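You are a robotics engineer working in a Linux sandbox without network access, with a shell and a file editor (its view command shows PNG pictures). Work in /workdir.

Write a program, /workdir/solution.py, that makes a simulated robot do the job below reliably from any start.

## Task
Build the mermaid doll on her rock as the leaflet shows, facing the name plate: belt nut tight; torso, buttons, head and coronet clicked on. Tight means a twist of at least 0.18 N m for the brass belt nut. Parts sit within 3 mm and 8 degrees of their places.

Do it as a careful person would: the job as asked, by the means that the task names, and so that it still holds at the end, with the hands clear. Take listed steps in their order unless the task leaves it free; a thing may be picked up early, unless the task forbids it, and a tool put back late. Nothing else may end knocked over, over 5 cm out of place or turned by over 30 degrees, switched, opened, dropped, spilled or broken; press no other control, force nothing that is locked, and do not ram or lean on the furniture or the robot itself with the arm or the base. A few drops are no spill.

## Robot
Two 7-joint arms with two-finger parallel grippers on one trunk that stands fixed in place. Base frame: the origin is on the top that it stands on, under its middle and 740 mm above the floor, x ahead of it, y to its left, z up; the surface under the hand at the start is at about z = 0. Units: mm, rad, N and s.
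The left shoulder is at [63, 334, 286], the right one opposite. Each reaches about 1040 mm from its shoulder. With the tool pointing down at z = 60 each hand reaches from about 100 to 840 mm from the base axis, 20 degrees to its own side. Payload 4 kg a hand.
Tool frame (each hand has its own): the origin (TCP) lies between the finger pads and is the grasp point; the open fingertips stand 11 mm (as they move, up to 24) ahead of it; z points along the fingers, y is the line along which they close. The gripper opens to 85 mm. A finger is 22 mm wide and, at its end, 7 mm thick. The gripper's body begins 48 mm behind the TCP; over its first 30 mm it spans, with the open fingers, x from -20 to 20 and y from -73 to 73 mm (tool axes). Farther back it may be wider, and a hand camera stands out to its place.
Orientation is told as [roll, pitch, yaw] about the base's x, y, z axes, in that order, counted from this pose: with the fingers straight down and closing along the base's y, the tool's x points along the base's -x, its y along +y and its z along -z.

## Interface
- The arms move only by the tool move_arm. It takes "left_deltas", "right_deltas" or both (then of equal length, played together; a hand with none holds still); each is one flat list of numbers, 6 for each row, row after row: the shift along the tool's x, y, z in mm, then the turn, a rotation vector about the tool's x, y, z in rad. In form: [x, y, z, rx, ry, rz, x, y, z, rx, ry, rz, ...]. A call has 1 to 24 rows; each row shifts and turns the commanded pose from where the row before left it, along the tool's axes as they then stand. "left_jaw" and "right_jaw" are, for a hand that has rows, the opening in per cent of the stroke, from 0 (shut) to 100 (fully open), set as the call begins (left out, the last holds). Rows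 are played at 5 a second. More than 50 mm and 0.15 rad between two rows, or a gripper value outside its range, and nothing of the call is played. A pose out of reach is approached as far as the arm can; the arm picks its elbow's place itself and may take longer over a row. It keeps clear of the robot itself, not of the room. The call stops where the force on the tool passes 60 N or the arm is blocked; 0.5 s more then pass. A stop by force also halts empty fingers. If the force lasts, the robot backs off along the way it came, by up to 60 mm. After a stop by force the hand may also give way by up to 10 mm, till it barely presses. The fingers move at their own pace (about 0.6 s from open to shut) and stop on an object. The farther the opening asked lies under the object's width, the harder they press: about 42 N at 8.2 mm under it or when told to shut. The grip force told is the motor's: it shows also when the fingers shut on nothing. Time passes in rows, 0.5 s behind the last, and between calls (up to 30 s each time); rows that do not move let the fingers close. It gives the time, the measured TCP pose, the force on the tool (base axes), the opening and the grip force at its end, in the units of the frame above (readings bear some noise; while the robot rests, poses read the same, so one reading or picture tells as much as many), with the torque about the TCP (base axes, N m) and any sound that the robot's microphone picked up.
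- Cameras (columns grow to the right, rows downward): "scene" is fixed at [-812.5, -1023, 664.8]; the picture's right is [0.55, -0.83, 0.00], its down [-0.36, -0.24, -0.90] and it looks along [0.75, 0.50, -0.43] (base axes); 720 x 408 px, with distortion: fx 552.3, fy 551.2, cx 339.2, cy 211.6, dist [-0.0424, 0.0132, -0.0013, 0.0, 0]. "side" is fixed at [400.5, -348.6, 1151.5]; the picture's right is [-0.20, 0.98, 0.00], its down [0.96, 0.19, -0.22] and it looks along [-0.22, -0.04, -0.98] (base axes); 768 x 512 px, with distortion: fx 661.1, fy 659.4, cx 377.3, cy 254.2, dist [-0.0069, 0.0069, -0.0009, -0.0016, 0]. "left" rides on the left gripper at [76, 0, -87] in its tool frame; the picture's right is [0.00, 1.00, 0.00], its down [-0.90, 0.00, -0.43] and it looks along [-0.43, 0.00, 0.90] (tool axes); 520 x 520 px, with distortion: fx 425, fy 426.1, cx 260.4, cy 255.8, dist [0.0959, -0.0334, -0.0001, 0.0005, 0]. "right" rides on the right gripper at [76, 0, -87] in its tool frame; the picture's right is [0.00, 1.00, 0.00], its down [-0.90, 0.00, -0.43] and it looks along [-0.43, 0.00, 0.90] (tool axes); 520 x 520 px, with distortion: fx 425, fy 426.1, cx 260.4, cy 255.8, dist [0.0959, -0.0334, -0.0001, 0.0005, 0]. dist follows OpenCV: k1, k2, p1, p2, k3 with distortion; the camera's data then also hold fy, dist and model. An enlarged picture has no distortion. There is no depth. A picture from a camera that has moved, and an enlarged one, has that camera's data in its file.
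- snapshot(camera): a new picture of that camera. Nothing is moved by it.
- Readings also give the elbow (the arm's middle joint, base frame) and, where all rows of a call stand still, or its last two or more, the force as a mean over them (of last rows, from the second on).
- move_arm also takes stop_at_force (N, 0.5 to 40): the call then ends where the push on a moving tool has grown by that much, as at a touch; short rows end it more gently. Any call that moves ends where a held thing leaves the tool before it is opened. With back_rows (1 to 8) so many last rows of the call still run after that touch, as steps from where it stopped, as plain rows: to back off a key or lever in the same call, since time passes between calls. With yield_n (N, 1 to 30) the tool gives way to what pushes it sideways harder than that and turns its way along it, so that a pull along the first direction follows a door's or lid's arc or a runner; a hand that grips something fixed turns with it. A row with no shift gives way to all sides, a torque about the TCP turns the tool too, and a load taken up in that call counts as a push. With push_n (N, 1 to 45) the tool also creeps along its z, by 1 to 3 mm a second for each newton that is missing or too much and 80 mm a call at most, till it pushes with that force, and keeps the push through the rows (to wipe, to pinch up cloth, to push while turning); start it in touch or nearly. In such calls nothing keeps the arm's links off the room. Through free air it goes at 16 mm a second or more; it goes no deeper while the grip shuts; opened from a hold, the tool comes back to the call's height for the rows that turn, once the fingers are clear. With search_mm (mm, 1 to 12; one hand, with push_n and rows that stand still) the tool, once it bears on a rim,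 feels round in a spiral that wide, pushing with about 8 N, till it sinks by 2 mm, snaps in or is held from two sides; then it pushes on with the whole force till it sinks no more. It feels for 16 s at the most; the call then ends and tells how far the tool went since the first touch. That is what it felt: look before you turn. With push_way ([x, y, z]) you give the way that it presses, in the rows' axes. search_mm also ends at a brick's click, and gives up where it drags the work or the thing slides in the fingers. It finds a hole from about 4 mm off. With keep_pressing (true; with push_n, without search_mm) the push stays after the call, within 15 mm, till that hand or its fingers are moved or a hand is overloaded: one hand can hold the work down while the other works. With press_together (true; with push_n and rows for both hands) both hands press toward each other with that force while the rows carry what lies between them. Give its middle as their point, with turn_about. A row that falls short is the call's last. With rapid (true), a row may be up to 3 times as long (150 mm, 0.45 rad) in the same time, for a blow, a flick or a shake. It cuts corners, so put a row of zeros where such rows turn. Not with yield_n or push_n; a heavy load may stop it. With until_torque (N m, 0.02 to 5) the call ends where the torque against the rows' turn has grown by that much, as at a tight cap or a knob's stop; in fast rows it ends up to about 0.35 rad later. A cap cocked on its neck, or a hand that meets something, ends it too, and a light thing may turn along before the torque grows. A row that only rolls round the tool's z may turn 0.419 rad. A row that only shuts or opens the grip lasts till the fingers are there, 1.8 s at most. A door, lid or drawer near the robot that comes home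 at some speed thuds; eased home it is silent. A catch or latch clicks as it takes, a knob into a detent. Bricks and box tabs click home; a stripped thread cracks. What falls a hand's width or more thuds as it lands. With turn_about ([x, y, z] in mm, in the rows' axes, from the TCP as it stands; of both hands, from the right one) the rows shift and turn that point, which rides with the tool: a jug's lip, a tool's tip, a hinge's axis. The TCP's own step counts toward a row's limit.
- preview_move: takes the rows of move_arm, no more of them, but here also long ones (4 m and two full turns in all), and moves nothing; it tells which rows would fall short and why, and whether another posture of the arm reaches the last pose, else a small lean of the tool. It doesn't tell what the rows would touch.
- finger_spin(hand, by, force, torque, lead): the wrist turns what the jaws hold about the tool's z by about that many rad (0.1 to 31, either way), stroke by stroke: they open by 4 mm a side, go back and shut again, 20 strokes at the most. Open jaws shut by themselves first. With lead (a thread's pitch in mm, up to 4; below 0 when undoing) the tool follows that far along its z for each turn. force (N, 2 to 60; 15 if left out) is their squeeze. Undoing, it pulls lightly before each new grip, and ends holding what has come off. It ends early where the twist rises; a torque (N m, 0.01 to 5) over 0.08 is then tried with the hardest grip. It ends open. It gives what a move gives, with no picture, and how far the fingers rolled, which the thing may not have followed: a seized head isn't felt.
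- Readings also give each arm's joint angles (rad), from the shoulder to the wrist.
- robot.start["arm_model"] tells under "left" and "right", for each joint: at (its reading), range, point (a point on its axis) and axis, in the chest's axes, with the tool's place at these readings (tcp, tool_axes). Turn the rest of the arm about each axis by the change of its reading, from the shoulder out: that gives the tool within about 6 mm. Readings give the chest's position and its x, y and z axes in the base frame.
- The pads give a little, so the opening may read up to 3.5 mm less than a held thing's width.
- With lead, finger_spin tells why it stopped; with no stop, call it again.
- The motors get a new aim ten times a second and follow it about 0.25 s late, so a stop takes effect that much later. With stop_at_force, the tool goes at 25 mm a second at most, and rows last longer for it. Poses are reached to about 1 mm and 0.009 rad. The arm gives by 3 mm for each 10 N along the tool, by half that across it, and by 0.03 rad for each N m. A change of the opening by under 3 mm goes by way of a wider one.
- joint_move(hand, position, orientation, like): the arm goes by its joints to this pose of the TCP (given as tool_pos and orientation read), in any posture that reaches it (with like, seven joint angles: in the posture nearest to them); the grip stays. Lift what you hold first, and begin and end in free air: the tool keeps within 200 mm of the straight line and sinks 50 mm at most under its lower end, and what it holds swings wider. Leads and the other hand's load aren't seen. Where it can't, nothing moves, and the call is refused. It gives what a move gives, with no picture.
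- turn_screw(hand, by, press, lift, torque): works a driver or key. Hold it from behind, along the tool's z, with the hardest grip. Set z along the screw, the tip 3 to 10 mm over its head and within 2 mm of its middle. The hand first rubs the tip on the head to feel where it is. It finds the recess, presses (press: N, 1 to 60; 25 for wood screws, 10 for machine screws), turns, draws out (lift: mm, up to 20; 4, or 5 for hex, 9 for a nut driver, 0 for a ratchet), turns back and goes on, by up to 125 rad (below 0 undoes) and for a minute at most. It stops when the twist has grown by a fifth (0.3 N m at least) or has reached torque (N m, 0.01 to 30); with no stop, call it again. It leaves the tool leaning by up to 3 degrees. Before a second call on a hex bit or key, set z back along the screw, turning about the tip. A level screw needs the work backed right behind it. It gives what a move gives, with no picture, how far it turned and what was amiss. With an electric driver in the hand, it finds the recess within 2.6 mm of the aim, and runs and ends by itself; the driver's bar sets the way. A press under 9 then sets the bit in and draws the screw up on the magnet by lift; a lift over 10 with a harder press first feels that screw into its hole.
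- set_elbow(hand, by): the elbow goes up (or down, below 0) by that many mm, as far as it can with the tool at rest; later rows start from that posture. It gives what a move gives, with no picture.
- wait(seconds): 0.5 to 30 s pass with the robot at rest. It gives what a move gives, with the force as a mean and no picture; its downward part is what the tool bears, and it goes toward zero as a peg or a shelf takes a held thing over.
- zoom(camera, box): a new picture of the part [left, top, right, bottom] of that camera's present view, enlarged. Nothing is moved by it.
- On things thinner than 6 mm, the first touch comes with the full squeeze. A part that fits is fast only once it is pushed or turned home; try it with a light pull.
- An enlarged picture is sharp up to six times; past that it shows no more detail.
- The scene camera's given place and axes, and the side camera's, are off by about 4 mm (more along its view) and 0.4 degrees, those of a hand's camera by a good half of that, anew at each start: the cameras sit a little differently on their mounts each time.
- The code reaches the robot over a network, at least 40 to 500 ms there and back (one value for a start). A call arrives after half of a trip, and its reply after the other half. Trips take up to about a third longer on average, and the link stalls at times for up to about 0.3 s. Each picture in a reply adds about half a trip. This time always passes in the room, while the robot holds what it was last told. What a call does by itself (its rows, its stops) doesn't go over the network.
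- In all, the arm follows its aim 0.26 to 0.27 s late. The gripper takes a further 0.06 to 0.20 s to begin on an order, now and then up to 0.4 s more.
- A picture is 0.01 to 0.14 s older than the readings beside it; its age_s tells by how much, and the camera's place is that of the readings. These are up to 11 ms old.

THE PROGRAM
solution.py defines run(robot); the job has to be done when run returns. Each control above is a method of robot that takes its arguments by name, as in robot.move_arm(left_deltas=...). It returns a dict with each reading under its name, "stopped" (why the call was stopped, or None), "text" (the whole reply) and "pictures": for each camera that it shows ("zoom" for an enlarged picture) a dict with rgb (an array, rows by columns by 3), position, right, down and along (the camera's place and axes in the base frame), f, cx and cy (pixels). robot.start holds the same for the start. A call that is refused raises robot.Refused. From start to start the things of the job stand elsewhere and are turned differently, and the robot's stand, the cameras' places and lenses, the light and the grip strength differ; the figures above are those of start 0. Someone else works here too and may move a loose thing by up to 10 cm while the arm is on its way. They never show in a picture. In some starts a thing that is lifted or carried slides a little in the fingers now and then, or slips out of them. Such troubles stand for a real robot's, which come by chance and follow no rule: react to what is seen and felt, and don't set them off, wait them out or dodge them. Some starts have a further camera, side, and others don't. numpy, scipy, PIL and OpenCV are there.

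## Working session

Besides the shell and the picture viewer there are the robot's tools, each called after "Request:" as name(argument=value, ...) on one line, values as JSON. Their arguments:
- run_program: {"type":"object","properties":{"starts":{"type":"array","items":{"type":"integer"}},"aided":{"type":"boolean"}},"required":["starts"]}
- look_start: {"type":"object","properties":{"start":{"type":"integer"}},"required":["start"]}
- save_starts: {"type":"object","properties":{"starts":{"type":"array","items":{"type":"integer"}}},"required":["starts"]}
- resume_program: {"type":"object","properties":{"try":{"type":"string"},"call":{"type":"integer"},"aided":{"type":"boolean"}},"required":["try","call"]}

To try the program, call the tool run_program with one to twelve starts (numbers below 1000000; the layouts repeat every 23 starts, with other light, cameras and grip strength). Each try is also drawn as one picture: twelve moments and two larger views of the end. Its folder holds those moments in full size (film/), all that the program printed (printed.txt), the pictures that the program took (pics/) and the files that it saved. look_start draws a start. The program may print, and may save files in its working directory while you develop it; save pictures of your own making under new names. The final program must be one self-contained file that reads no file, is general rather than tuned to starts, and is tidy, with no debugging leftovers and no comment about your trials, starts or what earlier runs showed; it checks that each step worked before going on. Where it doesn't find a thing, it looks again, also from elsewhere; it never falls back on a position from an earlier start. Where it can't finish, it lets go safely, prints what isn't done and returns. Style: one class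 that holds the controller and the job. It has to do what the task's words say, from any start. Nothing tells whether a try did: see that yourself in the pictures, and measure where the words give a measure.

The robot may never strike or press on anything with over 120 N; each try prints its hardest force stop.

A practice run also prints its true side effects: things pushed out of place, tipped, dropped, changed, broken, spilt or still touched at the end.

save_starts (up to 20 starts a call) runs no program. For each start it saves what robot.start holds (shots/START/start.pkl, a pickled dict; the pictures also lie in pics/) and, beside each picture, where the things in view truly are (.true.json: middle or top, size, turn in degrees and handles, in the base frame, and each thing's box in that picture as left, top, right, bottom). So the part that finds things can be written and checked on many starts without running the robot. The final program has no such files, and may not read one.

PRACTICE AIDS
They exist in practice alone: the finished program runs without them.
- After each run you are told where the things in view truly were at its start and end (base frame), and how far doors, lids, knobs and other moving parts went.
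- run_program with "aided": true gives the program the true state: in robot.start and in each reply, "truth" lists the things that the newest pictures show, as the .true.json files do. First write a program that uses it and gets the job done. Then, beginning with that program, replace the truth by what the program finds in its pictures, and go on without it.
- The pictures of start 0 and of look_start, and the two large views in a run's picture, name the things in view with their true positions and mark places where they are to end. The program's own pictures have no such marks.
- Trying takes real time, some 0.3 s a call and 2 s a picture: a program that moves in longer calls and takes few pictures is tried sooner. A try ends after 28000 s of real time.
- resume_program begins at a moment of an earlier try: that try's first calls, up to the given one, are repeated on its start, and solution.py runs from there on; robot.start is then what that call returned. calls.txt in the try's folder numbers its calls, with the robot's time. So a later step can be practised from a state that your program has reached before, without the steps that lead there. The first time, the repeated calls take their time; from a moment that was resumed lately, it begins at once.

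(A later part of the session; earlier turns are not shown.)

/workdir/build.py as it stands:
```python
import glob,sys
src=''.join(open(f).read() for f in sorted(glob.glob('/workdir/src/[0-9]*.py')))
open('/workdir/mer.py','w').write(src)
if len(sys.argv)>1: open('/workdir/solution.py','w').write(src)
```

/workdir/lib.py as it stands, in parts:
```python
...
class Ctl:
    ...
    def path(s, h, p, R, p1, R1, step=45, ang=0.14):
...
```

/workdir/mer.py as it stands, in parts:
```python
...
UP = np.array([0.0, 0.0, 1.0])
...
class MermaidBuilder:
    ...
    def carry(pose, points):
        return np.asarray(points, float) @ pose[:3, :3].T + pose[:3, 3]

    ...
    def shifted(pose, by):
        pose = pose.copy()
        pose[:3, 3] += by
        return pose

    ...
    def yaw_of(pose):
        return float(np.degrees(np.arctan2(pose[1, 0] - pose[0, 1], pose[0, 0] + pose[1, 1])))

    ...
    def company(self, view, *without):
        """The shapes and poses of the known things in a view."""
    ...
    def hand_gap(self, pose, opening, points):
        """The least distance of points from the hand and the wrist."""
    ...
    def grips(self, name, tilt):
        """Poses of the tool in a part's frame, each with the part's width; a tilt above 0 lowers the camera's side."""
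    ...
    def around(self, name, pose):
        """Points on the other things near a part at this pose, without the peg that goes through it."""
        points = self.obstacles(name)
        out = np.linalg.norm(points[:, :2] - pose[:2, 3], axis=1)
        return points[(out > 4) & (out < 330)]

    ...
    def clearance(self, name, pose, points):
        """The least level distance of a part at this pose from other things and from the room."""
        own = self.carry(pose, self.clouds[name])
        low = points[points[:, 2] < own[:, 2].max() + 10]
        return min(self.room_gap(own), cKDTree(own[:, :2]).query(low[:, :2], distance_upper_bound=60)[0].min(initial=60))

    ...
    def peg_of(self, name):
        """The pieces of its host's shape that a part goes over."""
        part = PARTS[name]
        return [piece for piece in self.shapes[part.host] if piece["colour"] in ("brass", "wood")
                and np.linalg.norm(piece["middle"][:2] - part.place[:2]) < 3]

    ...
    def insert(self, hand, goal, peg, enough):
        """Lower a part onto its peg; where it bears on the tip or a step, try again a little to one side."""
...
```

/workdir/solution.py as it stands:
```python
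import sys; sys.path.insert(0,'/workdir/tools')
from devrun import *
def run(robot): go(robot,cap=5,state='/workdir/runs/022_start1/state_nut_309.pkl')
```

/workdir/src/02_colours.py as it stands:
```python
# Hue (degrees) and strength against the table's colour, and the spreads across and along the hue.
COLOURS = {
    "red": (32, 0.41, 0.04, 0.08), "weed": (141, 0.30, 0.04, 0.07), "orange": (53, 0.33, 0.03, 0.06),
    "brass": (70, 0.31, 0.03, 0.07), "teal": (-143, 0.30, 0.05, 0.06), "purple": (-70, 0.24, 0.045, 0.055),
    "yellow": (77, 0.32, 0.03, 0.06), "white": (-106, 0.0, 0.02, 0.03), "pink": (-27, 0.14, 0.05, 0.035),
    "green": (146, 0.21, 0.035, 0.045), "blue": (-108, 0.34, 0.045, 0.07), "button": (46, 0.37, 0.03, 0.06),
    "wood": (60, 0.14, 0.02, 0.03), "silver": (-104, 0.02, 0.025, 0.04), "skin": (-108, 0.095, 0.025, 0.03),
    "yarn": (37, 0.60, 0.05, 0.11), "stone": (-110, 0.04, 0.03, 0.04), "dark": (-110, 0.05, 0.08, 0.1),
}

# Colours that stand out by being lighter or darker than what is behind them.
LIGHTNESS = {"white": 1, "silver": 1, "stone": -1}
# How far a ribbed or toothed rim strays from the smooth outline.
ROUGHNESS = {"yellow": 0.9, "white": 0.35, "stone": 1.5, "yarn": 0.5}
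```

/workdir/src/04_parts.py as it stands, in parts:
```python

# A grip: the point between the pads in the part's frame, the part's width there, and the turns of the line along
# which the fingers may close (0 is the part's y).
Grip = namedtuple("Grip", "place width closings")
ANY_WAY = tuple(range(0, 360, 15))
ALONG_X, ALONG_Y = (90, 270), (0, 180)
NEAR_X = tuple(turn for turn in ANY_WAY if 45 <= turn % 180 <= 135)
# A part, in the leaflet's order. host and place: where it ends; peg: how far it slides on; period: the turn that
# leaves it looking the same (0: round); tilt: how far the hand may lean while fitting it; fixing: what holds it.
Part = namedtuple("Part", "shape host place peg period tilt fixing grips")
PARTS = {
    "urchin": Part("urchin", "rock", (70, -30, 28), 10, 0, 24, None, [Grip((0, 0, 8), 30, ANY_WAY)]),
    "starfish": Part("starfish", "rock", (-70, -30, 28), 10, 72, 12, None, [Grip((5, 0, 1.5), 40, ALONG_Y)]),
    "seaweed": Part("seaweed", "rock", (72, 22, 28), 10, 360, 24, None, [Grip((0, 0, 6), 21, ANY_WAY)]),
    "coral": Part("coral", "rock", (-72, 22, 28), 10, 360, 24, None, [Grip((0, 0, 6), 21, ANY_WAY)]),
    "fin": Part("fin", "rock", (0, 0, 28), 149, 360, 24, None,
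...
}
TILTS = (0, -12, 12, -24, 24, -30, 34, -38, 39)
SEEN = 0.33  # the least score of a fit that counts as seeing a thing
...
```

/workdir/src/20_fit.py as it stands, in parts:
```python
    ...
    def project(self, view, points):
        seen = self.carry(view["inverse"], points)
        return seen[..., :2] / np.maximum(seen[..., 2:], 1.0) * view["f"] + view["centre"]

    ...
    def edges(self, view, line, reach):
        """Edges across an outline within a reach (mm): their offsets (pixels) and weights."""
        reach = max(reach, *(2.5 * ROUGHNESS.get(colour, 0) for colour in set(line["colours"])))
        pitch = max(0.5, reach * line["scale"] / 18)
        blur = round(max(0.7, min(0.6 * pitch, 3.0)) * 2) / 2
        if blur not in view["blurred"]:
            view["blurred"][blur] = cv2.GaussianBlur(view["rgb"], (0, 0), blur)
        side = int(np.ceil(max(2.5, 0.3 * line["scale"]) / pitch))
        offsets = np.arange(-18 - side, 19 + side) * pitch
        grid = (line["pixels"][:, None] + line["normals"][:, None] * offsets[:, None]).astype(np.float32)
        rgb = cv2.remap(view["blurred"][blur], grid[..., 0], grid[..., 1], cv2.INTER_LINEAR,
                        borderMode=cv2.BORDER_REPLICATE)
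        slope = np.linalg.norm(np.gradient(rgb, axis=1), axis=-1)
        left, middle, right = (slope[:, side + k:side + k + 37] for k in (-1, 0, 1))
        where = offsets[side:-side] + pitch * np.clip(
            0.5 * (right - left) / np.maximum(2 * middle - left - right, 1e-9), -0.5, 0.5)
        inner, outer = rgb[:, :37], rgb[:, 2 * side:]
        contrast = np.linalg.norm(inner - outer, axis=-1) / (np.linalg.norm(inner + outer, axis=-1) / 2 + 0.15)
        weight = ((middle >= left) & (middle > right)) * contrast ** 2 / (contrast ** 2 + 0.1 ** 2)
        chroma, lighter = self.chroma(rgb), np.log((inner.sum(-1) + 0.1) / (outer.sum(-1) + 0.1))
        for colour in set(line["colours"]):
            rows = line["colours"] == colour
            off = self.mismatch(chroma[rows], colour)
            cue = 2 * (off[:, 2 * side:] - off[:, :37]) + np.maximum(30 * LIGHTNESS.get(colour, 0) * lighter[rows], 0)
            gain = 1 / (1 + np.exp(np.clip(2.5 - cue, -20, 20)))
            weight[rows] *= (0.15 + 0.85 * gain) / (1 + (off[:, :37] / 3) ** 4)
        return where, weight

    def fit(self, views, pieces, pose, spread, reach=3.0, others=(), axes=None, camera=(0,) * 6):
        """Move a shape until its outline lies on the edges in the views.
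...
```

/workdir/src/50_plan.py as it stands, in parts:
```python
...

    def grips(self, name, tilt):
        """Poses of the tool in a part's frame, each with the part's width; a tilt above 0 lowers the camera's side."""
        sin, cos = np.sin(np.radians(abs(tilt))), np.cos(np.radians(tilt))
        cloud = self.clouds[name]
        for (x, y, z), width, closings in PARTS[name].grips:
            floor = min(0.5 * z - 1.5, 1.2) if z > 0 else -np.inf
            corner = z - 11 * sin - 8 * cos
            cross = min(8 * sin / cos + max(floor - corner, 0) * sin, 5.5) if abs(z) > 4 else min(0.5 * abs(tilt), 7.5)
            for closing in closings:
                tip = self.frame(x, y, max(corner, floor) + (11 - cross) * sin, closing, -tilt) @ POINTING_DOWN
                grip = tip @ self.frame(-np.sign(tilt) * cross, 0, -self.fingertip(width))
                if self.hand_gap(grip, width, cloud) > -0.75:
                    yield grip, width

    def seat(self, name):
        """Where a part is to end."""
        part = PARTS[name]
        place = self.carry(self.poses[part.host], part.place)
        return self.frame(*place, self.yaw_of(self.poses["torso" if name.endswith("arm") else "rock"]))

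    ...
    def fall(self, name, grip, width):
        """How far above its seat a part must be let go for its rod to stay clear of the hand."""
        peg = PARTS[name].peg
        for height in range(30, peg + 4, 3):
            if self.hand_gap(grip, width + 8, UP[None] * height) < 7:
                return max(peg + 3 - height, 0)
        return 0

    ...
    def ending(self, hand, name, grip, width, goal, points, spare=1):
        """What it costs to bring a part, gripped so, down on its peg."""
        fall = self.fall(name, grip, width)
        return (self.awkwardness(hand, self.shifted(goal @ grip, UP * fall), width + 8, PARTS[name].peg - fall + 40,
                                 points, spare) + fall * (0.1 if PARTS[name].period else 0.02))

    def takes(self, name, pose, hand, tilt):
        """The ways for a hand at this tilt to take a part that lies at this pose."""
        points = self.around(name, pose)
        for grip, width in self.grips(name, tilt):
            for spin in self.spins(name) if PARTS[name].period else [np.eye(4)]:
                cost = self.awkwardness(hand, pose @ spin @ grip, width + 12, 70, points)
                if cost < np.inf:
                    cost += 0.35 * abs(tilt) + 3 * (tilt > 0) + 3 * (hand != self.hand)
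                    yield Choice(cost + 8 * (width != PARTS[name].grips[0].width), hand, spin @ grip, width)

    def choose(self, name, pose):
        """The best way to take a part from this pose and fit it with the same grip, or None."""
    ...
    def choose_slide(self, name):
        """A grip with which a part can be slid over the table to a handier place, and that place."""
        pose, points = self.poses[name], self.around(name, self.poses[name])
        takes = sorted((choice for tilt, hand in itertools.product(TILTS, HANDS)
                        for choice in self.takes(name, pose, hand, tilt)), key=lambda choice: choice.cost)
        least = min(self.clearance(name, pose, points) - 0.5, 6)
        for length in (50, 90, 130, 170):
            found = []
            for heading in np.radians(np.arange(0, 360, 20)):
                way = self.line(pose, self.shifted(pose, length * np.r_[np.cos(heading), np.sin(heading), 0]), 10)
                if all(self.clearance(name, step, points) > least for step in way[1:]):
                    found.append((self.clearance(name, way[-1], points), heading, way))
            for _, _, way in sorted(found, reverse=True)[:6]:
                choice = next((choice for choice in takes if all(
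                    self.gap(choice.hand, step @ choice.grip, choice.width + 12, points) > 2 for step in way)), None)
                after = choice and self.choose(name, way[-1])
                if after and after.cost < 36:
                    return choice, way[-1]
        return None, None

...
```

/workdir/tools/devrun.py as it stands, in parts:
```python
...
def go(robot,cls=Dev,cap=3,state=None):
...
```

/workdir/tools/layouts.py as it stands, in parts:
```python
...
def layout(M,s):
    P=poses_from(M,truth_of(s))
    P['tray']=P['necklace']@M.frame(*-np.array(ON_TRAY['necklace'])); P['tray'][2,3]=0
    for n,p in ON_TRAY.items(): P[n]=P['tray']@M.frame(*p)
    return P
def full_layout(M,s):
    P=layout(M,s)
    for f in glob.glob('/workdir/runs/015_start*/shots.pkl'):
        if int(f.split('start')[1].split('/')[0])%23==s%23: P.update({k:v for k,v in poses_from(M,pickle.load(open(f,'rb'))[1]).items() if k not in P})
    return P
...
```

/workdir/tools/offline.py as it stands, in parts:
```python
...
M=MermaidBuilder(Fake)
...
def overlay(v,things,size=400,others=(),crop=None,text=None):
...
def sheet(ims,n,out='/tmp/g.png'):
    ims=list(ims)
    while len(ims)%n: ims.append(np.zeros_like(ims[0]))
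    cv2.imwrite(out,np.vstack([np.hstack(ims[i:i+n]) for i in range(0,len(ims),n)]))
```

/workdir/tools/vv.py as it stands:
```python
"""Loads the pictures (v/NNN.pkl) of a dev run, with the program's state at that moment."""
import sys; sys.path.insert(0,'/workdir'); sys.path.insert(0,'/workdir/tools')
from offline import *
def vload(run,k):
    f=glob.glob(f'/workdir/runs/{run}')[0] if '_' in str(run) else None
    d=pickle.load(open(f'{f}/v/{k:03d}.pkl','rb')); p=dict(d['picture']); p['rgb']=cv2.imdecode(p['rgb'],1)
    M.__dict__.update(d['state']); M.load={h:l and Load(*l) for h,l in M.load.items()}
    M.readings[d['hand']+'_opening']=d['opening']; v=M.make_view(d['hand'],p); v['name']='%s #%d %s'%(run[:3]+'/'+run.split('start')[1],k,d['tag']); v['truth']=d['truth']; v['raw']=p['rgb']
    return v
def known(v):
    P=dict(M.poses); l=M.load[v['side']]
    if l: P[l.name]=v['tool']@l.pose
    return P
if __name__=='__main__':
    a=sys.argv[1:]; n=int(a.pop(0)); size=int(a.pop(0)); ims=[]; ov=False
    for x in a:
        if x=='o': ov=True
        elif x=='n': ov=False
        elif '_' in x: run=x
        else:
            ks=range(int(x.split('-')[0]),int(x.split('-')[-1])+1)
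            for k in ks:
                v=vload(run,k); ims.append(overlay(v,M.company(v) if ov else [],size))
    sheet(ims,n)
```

Request:
resume_program(try="022_start1", call=309, aided=true)

```text
start 1: the program ran to its end; ended at 947 s after 98 calls; force stops 0; side effects: none; picture: runs/023_start1/film.png
truly, at the start (base frame, mm): display rock middle [279.0, 101.0, 88.0], turned -99.0 degrees; pink tail fin middle [172.0, 257.0, 6.0], turned -126.0 degrees; purple tail section middle [183.0, 428.0, 12.0], turned -80.0 degrees; blue tail section middle [452.0, 266.0, 12.0], turned -99.0 degrees; teal tail section middle [394.0, 346.0, 12.0], turned -99.0 degrees; green tail section middle [371.0, 264.0, 12.0], turned -99.0 degrees; yellow hip frill middle [492.0, 329.0, 5.0], turned -97.0 degrees; right doll arm middle [325.0, -118.0, 53.0], turned -111.0 degrees; left doll arm middle [299.0, -186.0, 53.0], turned -111.0 degrees; pearl necklace middle [160.0, -110.0, 12.0], turned -111.0 degrees; red yarn wig middle [222.0, -191.0, 47.0], turned -111.0 degrees; red coral middle [320.0, 357.0, 31.0], turned -99.0 degrees; felt seaweed middle [308.0, 428.0, 35.0], turned -134.0 degrees; orange starfish middle [234.0, 336.0, 7.0], turned -134.0 degrees; white sea urchin middle [537.0, 392.0, 10.0], turned -113.0 degrees; brass belt nut middle [416.0, 424.0, 6.0], turned -99.0 degrees
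truly, at the end (base frame, mm): display rock middle [279.0, 101.0, 88.0], turned -99.0 degrees; pink tail fin middle [271.0, 128.0, 34.0], turned -163.0 degrees; purple tail section middle [279.0, 102.0, 52.0], turned -44.0 degrees; blue tail section middle [279.0, 101.0, 76.0], turned -109.0 degrees; teal tail section middle [279.0, 102.0, 100.0], turned -144.0 degrees; green tail section middle [279.0, 102.0, 124.0], turned -94.0 degrees; yellow hip frill middle [279.0, 101.0, 141.0], turned -91.0 degrees; right doll arm middle [325.0, -118.0, 53.0], turned -111.0 degrees; left doll arm middle [299.0, -186.0, 53.0], turned -111.0 degrees; pearl necklace middle [160.0, -110.0, 12.0], turned -111.0 degrees; red yarn wig middle [222.0, -191.0, 47.0], turned -111.0 degrees; red coral middle [312.0, 168.0, 59.0], turned -98.0 degrees; felt seaweed middle [290.0, 25.0, 63.0], turned -100.0 degrees; orange starfish middle [260.0, 173.0, 35.0], turned -99.0 degrees; white sea urchin middle [239.0, 36.0, 38.0], turned -151.0 degrees; brass belt nut middle [279.0, 101.0, 158.0], turned -93.0 degrees
quit at nut
```

```bash
cd /workdir; ./lg 023_start1 '== nut' 70
```

```text
[309 681s] == nut real 0 cpu 4
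[309 681s] grasp nut left cost 4 tilt -0 w 28
[313 696s] examine #1 l nut 0.63 [417.1 423.4 0 ] 0 d [ 0.5 0.3 0 0 0 0 ]
[315 701s] examine #2 l nut 0.71 [416.9 423.4 0 ] 0 d [-0.2 0.1 0 0 0 0 ]
[317 705s] jaws 0: w 27.7 grip 40 dz 0.3 [ 0 -0.2 0.6]
[318 705s] load #3 0.77/0.78 [-0.3 0 -0.1 -0.2 -0.8 0 ] w 27.7 to seat 
[324 718s] doll #4 0.50 [ 0.2 0 0 0 0 -0.1]
[325 718s] peg #5 [49.9 32.4] [0 0.1 0 0 0 0 ]
[326 718s] load #6 0.81/0.82 [0 0 0 0 -0.1 0 ] w 27.7 to seat [ 1.2 0.9 70.6]
[328 724s] load #7 0.64/0.64 [0 0 0 0 -0.1 0 ] w 27.7 to seat [-0.9 -1.4 42.8]
[330 727s] load #8 0.59/0.60 [ 0 0 0 0 -0.1 0 ] w 27.7 to seat [-0.1 0 34.6]
[331 733s] ['lower'] row 21: FORCE F [ 0.2 0.7 -0.1] w 27.7 z 179.1
[331 733s] lower left 5.9 of 31 F [ 0.2 0.7 -0.1]
[332 734s] jaws 36: w 35.6 grip 0 dz -0.2 [-0.4 0.2 0.2]
[335 738s] doll #9 0.53 [-0.2 -0.1 0 0 0 0 ]
[336 738s] inspect #10 [60 53. 21. 21. 23.8 22.1]
[336 738s] Setback: the nut is not on its peg.
[337 742s] jaws 85: w 84.6 grip 0 dz 2.0 [ 0.8 -0.3 0.4]
[337 742s] == nut real 96 cpu 9
[337 742s] search ('nut',)
[363 806s] examine #20 r nut 0.00 [296.1 130.8 0 ] 0 d [0 0 0 0 0 0]
[405 947s] QUIT
[405 947s] END real 314 cpu 17
```

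```bash
cd /workdir && python3 tools/vv.py 4 340 023_start1 o 4 5 n 5 8 9 10 o 10 n 12; sed -n 309,345p runs/023_start1/calls.txt | tr '\n' ';'; head -5 runs/023_start1/calls.txt
```

```text
309 681.0 s zoom;310 681.6 s snapshot;311 682.2 s snapshot;312 686.6 s move_arm;313 693.1 s joint_move;314 696.3 s move_arm;315 696.7 s zoom;316 700.6 s move_arm;317 701.0 s zoom;318 703.5 s move_arm;319 704.8 s move_arm;320 705.2 s zoom;321 707.7 s move_arm;322 709.2 s move_arm;323 711.5 s move_arm;324 715.9 s joint_move;325 717.9 s move_arm;326 718.3 s zoom;327 719.8 s zoom;328 720.5 s zoom;329 723.7 s move_arm;330 724.1 s zoom;331 726.9 s move_arm;332 727.3 s zoom;333 732.8 s move_arm;334 734.2 s move_arm;335 736.5 s move_arm;336 738.1 s move_arm;337 738.6 s zoom;338 740.2 s zoom;339 742.0 s move_arm;340 744.4 s move_arm;341 744.8 s snapshot;342 749.7 s joint_move;343 751.4 s move_arm;344 751.9 s snapshot;345 758.5 s joint_move;1 4.1 s move_arm
2 12.3 s joint_move
3 13.8 s move_arm
4 15.2 s move_arm
5 20.3 s joint_move
```

View /tmp/g.png

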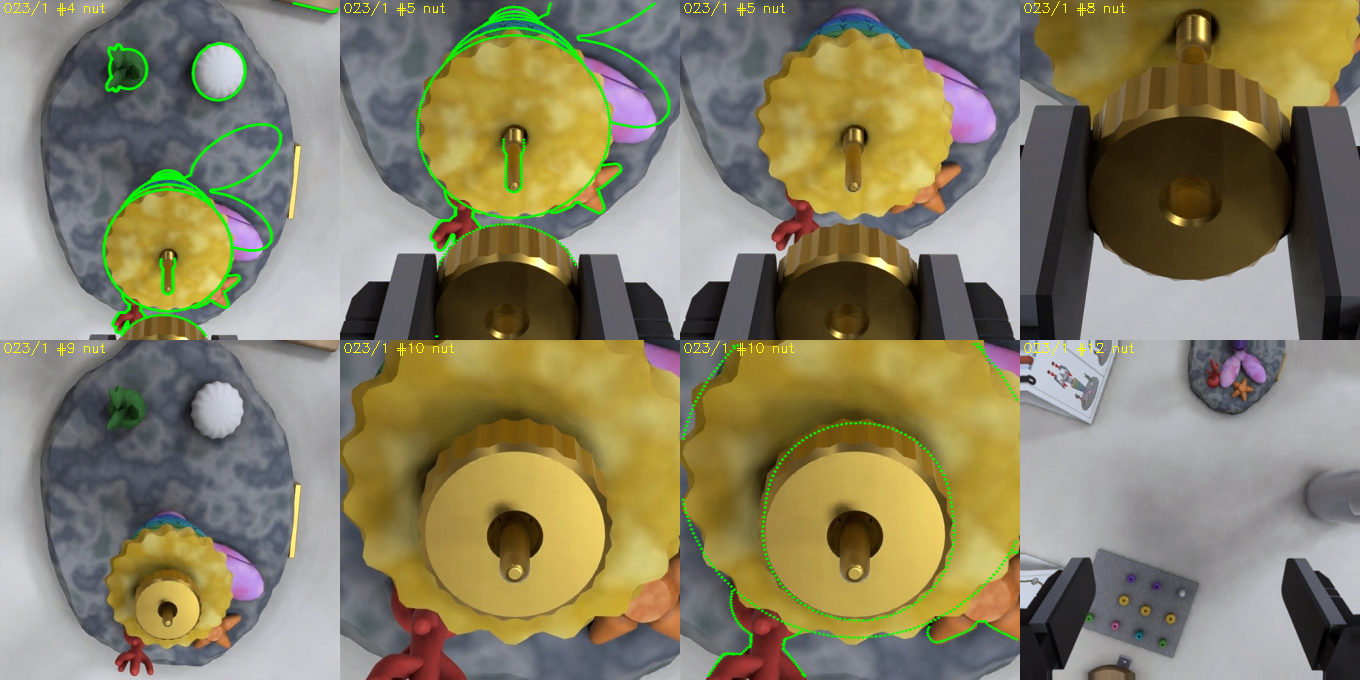

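```bash
cd /workdir && cat tools/layouts.py && cat > /tmp/t2.py <<'E'
import sys; sys.path.insert(0,'/workdir/tools')
from vv import *
import mer
M.poses=layout(M,1)
for tilt in (-12,-18,-21,-24,-27,-30,-34,24,30,34):
    out=[]
    for g,w in M.grips('fin',tilt):
        if w<40 and abs(g[0,1])>0.99 or w>40:
            gaps=[M.hand_gap(g,w+8,UP[None]*h) for h in range(30,153,3)]
            out.append((w,[next((149+3-h for h,x in zip(range(30,153,3),gaps) if x<m),0) for m in (7,5,4,3)]))
    print(tilt,out[::2])
E
python3 /tmp/t2.py
```

```text
import sys; sys.path.insert(0,'/workdir')
from mer import *
import glob,json,pickle,os
NAMES={'white sea urchin':'urchin','orange starfish':'starfish','felt seaweed':'seaweed','red coral':'coral','pink tail fin':'fin','yellow hip frill':'frill','brass belt nut':'nut','display rock':'rock','red yarn wig':'wig','doll torso':'torso','pearl necklace':'necklace','right doll arm':'right arm','left doll arm':'left arm'}
class Fake:
    start={h+k:[0.,0,0] for h in HANDS for k in ('_tool_pos','_orientation')}
    class Refused(Exception): pass
def truth_of(s):
    T={}
    for f in glob.glob(f'/workdir/shots/{s%23}/**/*.true.json',recursive=True):
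        d=json.load(open(f)); d=d if isinstance(d,list) else d.get('things',d)
        for t in d: T[t['name']]=t
    return list(T.values())
def poses_from(M,truth):
    P={}
    for t in truth:
        n=NAMES.get(t['name'],t['name'])
        if n not in M.clouds: continue
        pts=np.vstack([p['points'] for p in M.shapes[n]]); mid=(pts.min(0)+pts.max(0))/2
        if n=='rock': mid=np.array([0,0,88.])
        F=M.frame(*t['centre'],t['yaw'])@M.frame(*-mid)
        if abs(F[2,3])<2: F[2,3]=0
        P[n]=F
    return P
def layout(M,s):
    P=poses_from(M,truth_of(s))
    P['tray']=P['necklace']@M.frame(*-np.array(ON_TRAY['necklace'])); P['tray'][2,3]=0
    for n,p in ON_TRAY.items(): P[n]=P['tray']@M.frame(*p)
    return P
def full_layout(M,s):
    P=layout(M,s)
    for f in glob.glob('/workdir/runs/015_start*/shots.pkl'):
        if int(f.split('start')[1].split('/')[0])%23==s%23: P.update({k:v for k,v in poses_from(M,pickle.load(open(f,'rb'))[1]).items() if k not in P})
    return P
if __name__=='__main__':
    import time
    M=MermaidBuilder(Fake)
    for s in map(int,sys.argv[1:]):
        M.poses=full_layout(M,s); M.room=M.poses['rock']; t0=time.time(); row=[]
        def txt(c): return f"{c.hand[0].upper()}{np.degrees(np.arcsin(-(c.grip[2,0]))):.0f}{'v' if c.width==67 else ''}/{c.cost:.0f}".replace('-0','').replace('L0','L').replace('R0','R')
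        for n,p in list(PARTS.items())[:int(os.environ.get('N',20))]:
            if n not in M.poses: row.append(n+' ?'); M.poses[n]=M.seat(n); continue
            c=M.choose(n,M.poses[n]); pre=''
            if not c or c.cost>36:
                c2,P=M.choose_slide(n)
                if c2: pre='SLIDE %s %.0f>'%(txt(c2),np.linalg.norm(P[:2,3]-M.poses[n][:2,3])); M.hand=c2.hand; c=M.choose(n,P)
            if c: M.hand=c.hand; row.append(f"{n.replace('right ','r').replace('left ','l')[:3]}:{pre}{txt(c)}")
            else: row.append(n.upper()+'!!')
            M.poses[n]=M.seat(n)
        print(s,' '.join(row),'%.0fs'%(time.time()-t0),flush=True)
-12 [(26, [80, 80, 77, 77]), (67, [95, 92, 89, 83])]
-18 [(26, [80, 77, 77, 74]), (67, [92, 89, 86, 83])]
-21 [(26, [77, 74, 74, 74]), (67, [92, 89, 86, 80])]
-24 [(26, [74, 17, 17, 14]), (67, [89, 86, 80, 0])]
-27 [(26, [14, 14, 11, 11]), (67, [89, 0, 0, 0])]
-30 [(26, [23, 20, 17, 17]), (67, [14, 0, 0, 0])]
-34 [(26, [26, 26, 23, 23]), (67, [29, 0, 0, 0])]
24 [(26, [74, 38, 35, 35]), (67, [89, 86, 80, 41])]
30 [(26, [32, 32, 29, 29]), (67, [41, 38, 38, 35])]
34 [(26, [0, 0, 0, 0]), (67, [35, 32, 0, 0])]
```

```bash
cd /workdir && python3 - <<'E'
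def sub(f,a,b,n=1):
    s=open(f).read(); assert s.count(a)>=1,(f,a); open(f,'w').write(s.replace(a,b) if n==0 else s.replace(a,b,n))
f='src/04_parts.py'
sub(f,"TILTS = (0, -12, 12, -24, 24, -30, 34, -38, 39)","TILTS = (0, -12, 12, -26, 24, -32, 34, -38, 39)")
sub(f,", 24, None",", 26, None",0)
sub(f,'''149, 360, 26, None,
                [Grip((0, 0, 6), 26, NEAR_X), Grip((0, -20.6, 5), 67, ALONG_Y)]),''','''149, 360, 34, None, [Grip((0, 0, 4.2), 26, NEAR_X)]),''')
sub('src/50_plan.py',"fall * (0.1 if PARTS[name].period else 0.02)","fall * (0.4 if PARTS[name].period else 0.02)")
E
python3 build.py; cat > /tmp/t3.py <<'E'
import sys; sys.path.insert(0,'/workdir/tools')
from vv import *
def txt(c): return f"{c.hand[0].upper()}{np.degrees(np.arcsin(-(c.grip[2,0]))):.0f}/{c.cost:.0f} fall {M.fall('fin',c.grip,c.width)}"
for s in map(int,sys.argv[1:]):
    M.poses=full_layout(M,s); M.room=M.poses['rock']; t0=time.time(); n='fin'
    for k in list(PARTS)[:4]: M.poses[k]=M.seat(k)
    c=M.choose(n,M.poses[n]); out=txt(c) if c else '-'
    if not c or c.cost>36:
        c2,P=M.choose_slide(n)
        if c2: out+=' SLIDE %s %.0f> '%(txt(c2),np.linalg.norm(P[:2,3]-M.poses[n][:2,3]))+txt(M.choose(n,P))
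        else: out+=' no slide'
    print(s,M.poses[n][:2,3],'%.0f'%M.yaw_of(M.poses[n]),out,'%.0fs'%(time.time()-t0),flush=True)
E
(python3 /tmp/t3.py 0 1 2 3 4 5 6 7 8 9 10 11 > /tmp/a.txt &  python3 /tmp/t3.py 12 13 14 15 16 17 18 19 20 21 22 > /tmp/b.txt; wait); cat /tmp/a.txt /tmp/b.txt
```

```text
0 [ 233.8 -301.4] -99 R34/33 fall 0 1s
1 [194.8 240.4] -126 R-26/28 fall 17 1s
2 [ 229.6 -324.2] -109 - no slide 3s
3 [176.1 246.4] -112 R-26/27 fall 17 1s
4 [149.1 214.4] -112 R-26/27 fall 17 1s
5 [179.3 222.2] -104 R-26/27 fall 17 1s
6 [220.5 237.3] -77 R-26/27 fall 17 1s
7 [237.  245.1] -96 R-26/43 fall 17 SLIDE R-0/8 fall 86 50> R-26/27 fall 17 4s
8 [ 249.9 -287.9] -135 R24/56 fall 74 SLIDE L-0/5 fall 86 50> R34/34 fall 0 5s
9 [241.9 278.9] -82 R-26/28 fall 17 1s
10 [191.5 238.7] -103 R-26/27 fall 17 1s
11 [247.2 232.5] -89 - no slide 4s
12 [250.1 230.4] -112 R-0/54 fall 86 SLIDE R-0/17 fall 86 50> R-26/27 fall 17 5s
13 [233.3 262.9] -111 R-26/28 fall 17 1s
14 [173.1 230.5] -95 R-26/27 fall 17 1s
15 [171.9 250.1] -138 R-26/28 fall 17 1s
16 [250.2 273. ] -90 L34/28 fall 0 1s
17 [287.1 230.2] -117 - no slide 4s
18 [258.9 265.1] -122 R-26/31 fall 17 1s
19 [266.2 262.5] -91 R-26/31 fall 17 1s
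20 [ 255.8 -325.7] -108 - SLIDE R34/38 fall 0 50> R34/31 fall 0 4s
21 [230.6 238.2] -71 R34/30 fall 0 1s
22 [ 255.9 -286. ] -113 R34/42 fall 0 SLIDE L-0/5 fall 86 50> R34/30 fall 0 4s
```

```bash
cd /workdir && python3 - <<'E'
def sub(f,a,b,n=1):
    s=open(f).read(); assert s.count(a)>=1,(f,a); open(f,'w').write(s.replace(a,b) if n==0 else s.replace(a,b,n))
f='src/04_parts.py'
sub(f,'''# A grip: the point between the pads in the part's frame, the part's width there, and the turns of the line along
# which the fingers may close (0 is the part's y).
Grip = namedtuple("Grip", "place width closings")''','''# A grip: the point between the pads in the part's frame, the part's width there, the turns of the line along
# which the fingers may close (0 is the part's y), and how far the hand may lean.
Grip = namedtuple("Grip", "place width closings tilt", defaults=[90])''')
sub(f,'''149, 360, 34, None, [Grip((0, 0, 4.2), 26, NEAR_X)]),''','''149, 360, 34, None,
                [Grip((0, 0, 4.2), 26, NEAR_X), Grip((0, -20.6, 5), 67, ALONG_Y, 12)]),''')
sub('src/50_plan.py',"for (x, y, z), width, closings in PARTS[name].grips:","for (x, y, z), width, closings, most in PARTS[name].grips:")
sub('src/50_plan.py',"for closing in closings:","for closing in closings if abs(tilt) <= most else ():")
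sub('src/02_colours.py','''# Colours that stand out by being lighter or darker than what is behind them.
LIGHTNESS = {"white": 1, "silver": 1, "stone": -1}''','''# Colours that stand out by being lighter or darker than what is behind them.
LIGHTER, DARKER = ("white", "silver", "brass"), ("stone", "brass")''')
sub('src/20_fit.py',"""            cue = 2 * (off[:, 2 * side:] - off[:, :37]) + np.maximum(30 * LIGHTNESS.get(colour, 0) * lighter[rows], 0)
""","""            cue = 2 * (off[:, 2 * side:] - off[:, :37])
            cue += 30 * np.maximum((colour in LIGHTER) * lighter[rows], (colour in DARKER) * -lighter[rows])
""")
E
python3 build.py; cat > /tmp/t4.py <<'E'
import sys; sys.path.insert(0,'/workdir/tools')
from vv import *
v=vload('023_start1',10); seat=M.seat('nut'); oth=M.company(v,'nut'); ims=[]
for h in (0,6,12):
    m=M.fit([v],M.shapes['nut'],M.shifted(seat,UP*h),(0.5,0.5,3,1.5,1.5,0),4,oth); print(h,'%.2f'%m.score,(m.pose-seat)[:3,3]); ims.append(overlay(v,[(M.shapes['nut'],m.pose)],330,oth))
for run,k in (('023_start1',5),('022_start1',119),('022_start1',109),('022_start1',69)):
    v=vload(run,k); host=M.poses['rock']; peg=M.peg_of('nut'); rest=[p for p in M.shapes['rock'] if all(p is not o for o in peg)]; oth=M.company(v,'rock')+[(rest,host)]
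    m=M.fit([v],peg,host,(0.6,0.6,0,0,0,0),2,oth); print(k,'%.2f'%m.score,(m.pose-host)[:3,3]); px=M.project(v,M.carry(host,[0,0,165])); ims.append(overlay(v,[(peg,m.pose)],330,oth,crop=(px,70)))
v=vload('022_start1',126)
m=M.fit([v],M.shapes['nut'],M.shifted(M.seat('nut'),UP*6),(0.5,0.5,3,1.5,1.5,0),4,M.company(v)); print('no nut %.2f'%m.score)
sheet(ims,4)
E
python3 /tmp/t4.py;(python3 /tmp/t3.py 2 11 > /tmp/a.txt &  python3 /tmp/t3.py 17 21 > /tmp/b.txt; wait); cat /tmp/a.txt /tmp/b.txt
```

```text
0 0.65 [0.1 0.2 5.1]
6 0.64 [ 0.  -0.   5.7]
12 0.61 [ 0.  -0.2  6.3]
5 0.72 [ 0.1 -0.  -0. ]
119 0.56 [-0.1  0.1 -0. ]
109 0.52 [ 0.4  0.  -0. ]
69 0.55 [ 0.   0.1 -0. ]
no nut 0.07
2 [ 229.6 -324.2] -109 - SLIDE L-12/18 fall 95 50> R34/30 fall 0 5s
11 [247.2 232.5] -89 R-0/58 fall 98 SLIDE R-0/16 fall 98 50> R-26/28 fall 17 4s
17 [287.1 230.2] -117 - no slide 4s
21 [230.6 238.2] -71 R34/30 fall 0 1s
```

View /tmp/g.png

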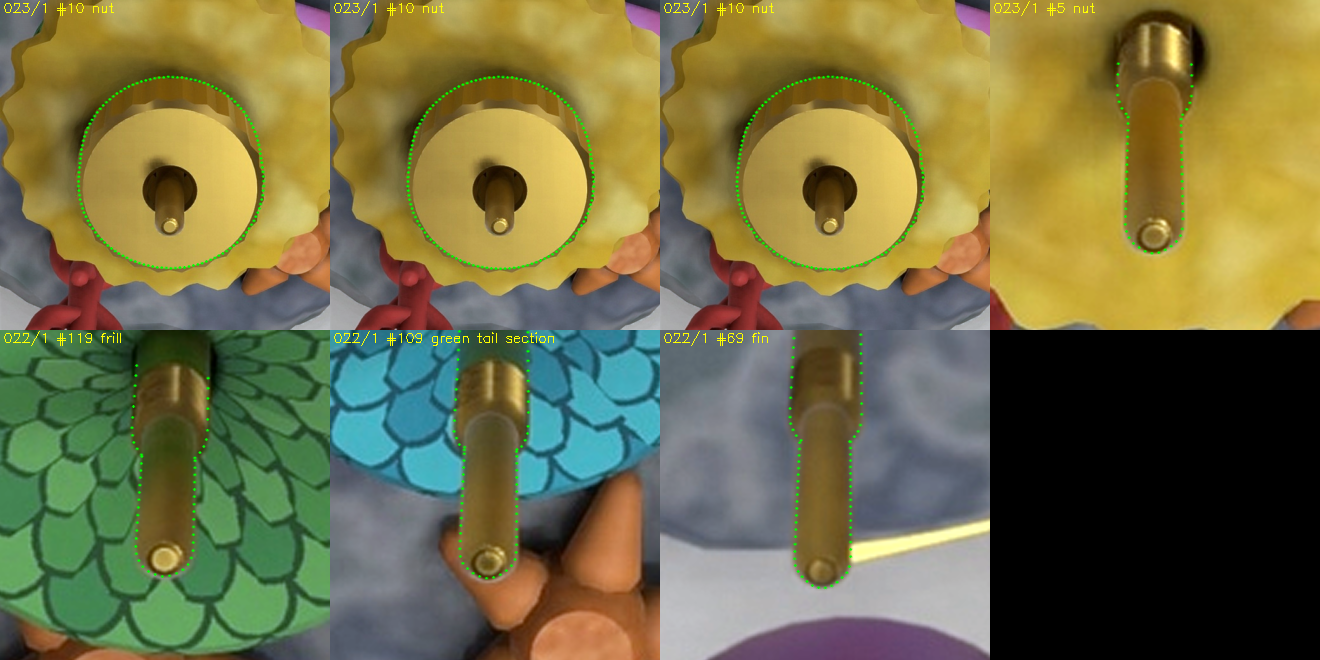

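```bash
cd /workdir && cat > /tmp/t5.py <<'E'
import sys; sys.path.insert(0,'/workdir/tools')
from vv import *
def txt(c): return f"{c.hand[0].upper()}{np.degrees(np.arcsin(-(c.grip[2,0]))):.0f}/{c.cost:.0f} w{c.width}"
M.poses=full_layout(M,17); M.room=M.poses['rock']; name='fin'
for k in list(PARTS)[:4]: M.poses[k]=M.seat(k)
print({k:v[:2,3].round() for k,v in M.poses.items() if k in list(PARTS)[4:11]})
pose, points = M.poses[name], M.around(name, M.poses[name])
takes = sorted((choice for tilt, hand in itertools.product(TILTS, HANDS) for choice in M.takes(name, pose, hand, tilt)), key=lambda choice: choice.cost)
print([txt(c) for c in takes]); print(M.clearance(name,pose,points))
for tilt in TILTS:
    print(tilt,sorted([round(float(M.gap(h,pose@g,w+12,points,1)),1) for h in HANDS for g,w in M.grips(name,tilt)])[-3:],end='; ')
E
python3 /tmp/t5.py
```

```text
{'fin': array([287., 230.]), 'purple tail section': array([331., 429.]), 'blue tail section': array([452., 266.]), 'teal tail section': array([394., 346.]), 'green tail section': array([371., 264.]), 'frill': array([480., 379.]), 'nut': array([416., 424.])}
[]
5.490270030761454
0 [-3.4, -3.4, 0.4]; -12 [-3.5, -3.4, 0.5]; 12 [-3.5, -3.4, -1.0]; -26 [-11.0, -9.1, -6.1]; 24 [-3.7, -3.6, -3.6]; -32 [-10.9, -10.6, -3.8]; 34 [-12.9, -3.2, -3.2]; -38 [-14.8, -11.1, -3.2]; 39 [-10.5, -10.5, -3.2]; 
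```

```bash
cd /workdir && python3 - <<'E'
def sub(f,a,b,n=1):
    s=open(f).read(); assert s.count(a)>=1,(f,a); open(f,'w').write(s.replace(a,b) if n==0 else s.replace(a,b,n))
f='src/04_parts.py'
sub(f,'''Grip((0, -20.6, 5), 67, ALONG_Y, 12)]),''','''Grip((0, -20.6, 5), 67, ALONG_Y, 12),
                 Grip((25, -49, 5), 30, (120, 300), 26), Grip((-25, -49, 5), 30, (60, 240), 26)]),''')
sub(f,"# leaves it looking the same (0: round); tilt: how far the hand may lean while fitting it; fixing: what holds it.\n","# leaves it looking the same (0: round); tilt: how far the hand may lean while fitting it; fixing: what holds it;\n# grips: the one for fitting it, then any that will do for shifting it.\n")
f='src/50_plan.py'
sub(f,"def grips(self, name, tilt):","def grips(self, name, tilt, every=False):")
sub(f,"most in PARTS[name].grips:","most in PARTS[name].grips[:None if every else 1]:")
sub(f,"def takes(self, name, pose, hand, tilt):","def takes(self, name, pose, hand, tilt, every=False):")
sub(f,"in self.grips(name, tilt):","in self.grips(name, tilt, every):")
sub(f,"for choice in self.takes(name, pose, hand, tilt)), key","for choice in self.takes(name, pose, hand, tilt, True)), key")
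E
python3 build.py; (python3 /tmp/t3.py 2 11 7 > /tmp/a.txt &  python3 /tmp/t3.py 17 20 12 > /tmp/b.txt; wait); cat /tmp/a.txt /tmp/b.txt
cat > solution.py <<'E'
import sys; sys.path.insert(0,'/workdir/tools')
from devrun import *
def run(robot): go(robot,cap=5,state='/workdir/runs/022_start1/state_nut_309.pkl')
E
```

```text
2 [ 229.6 -324.2] -109 - SLIDE L-12/18 fall 95 50> R34/30 fall 0 6s
11 [247.2 232.5] -89 - SLIDE R-0/13 fall 32 50> R-26/28 fall 17 7s
7 [237.  245.1] -96 R-26/43 fall 17 SLIDE R-0/8 fall 86 50> R-26/27 fall 17 6s
17 [287.1 230.2] -117 - SLIDE R-0/13 fall 53 50> R-26/28 fall 17 7s
20 [ 255.8 -325.7] -108 - SLIDE L-0/11 fall 32 50> R34/31 fall 0 6s
12 [250.1 230.4] -112 R-0/54 fall 86 SLIDE R-0/13 fall 32 50> R-26/27 fall 17 6s
```

Request:
resume_program(try="022_start1", call=309, aided=true)

```text
start 1: the program ran to its end; ended at 1164 s after 139 calls; force stops 0; side effects: none; picture: runs/024_start1/film.png
truly, at the start (base frame, mm): display rock middle [279.0, 101.0, 88.0], turned -99.0 degrees; pink tail fin middle [172.0, 257.0, 6.0], turned -126.0 degrees; purple tail section middle [183.0, 428.0, 12.0], turned -80.0 degrees; blue tail section middle [452.0, 266.0, 12.0], turned -99.0 degrees; teal tail section middle [394.0, 346.0, 12.0], turned -99.0 degrees; green tail section middle [371.0, 264.0, 12.0], turned -99.0 degrees; yellow hip frill middle [492.0, 329.0, 5.0], turned -97.0 degrees; right doll arm middle [325.0, -118.0, 53.0], turned -111.0 degrees; left doll arm middle [299.0, -186.0, 53.0], turned -111.0 degrees; pearl necklace middle [160.0, -110.0, 12.0], turned -111.0 degrees; red yarn wig middle [222.0, -191.0, 47.0], turned -111.0 degrees; red coral middle [320.0, 357.0, 31.0], turned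 -99.0 degrees; felt seaweed middle [308.0, 428.0, 35.0], turned -134.0 degrees; orange starfish middle [234.0, 336.0, 7.0], turned -134.0 degrees; white sea urchin middle [537.0, 392.0, 10.0], turned -113.0 degrees; brass belt nut middle [416.0, 424.0, 6.0], turned -99.0 degrees
truly, at the end (base frame, mm): display rock middle [280.0, 101.0, 88.0], turned -99.0 degrees; pink tail fin middle [271.0, 128.0, 34.0], turned -163.0 degrees; purple tail section middle [280.0, 101.0, 52.0], turned -44.0 degrees; blue tail section middle [280.0, 101.0, 76.0], turned -109.0 degrees; teal tail section middle [280.0, 101.0, 100.0], turned -144.0 degrees; green tail section middle [280.0, 101.0, 124.0], turned -95.0 degrees; yellow hip frill middle [280.0, 101.0, 141.0], turned -92.0 degrees; right doll arm middle [325.0, -118.0, 53.0], turned -111.0 degrees; left doll arm middle [299.0, -186.0, 53.0], turned -111.0 degrees; pearl necklace middle [160.0, -110.0, 12.0], turned -111.0 degrees; red yarn wig middle [222.0, -191.0, 47.0], turned -111.0 degrees; red coral middle [313.0, 167.0, 59.0], turned -98.0 degrees; felt seaweed middle [290.0, 25.0, 63.0], turned -100.0 degrees; orange starfish middle [261.0, 172.0, 35.0], turned -98.0 degrees; white sea urchin middle [239.0, 36.0, 38.0], turned -151.0 degrees; brass belt nut middle [280.0, 101.0, 152.0], turned -108.0 degrees
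quit at torso
```

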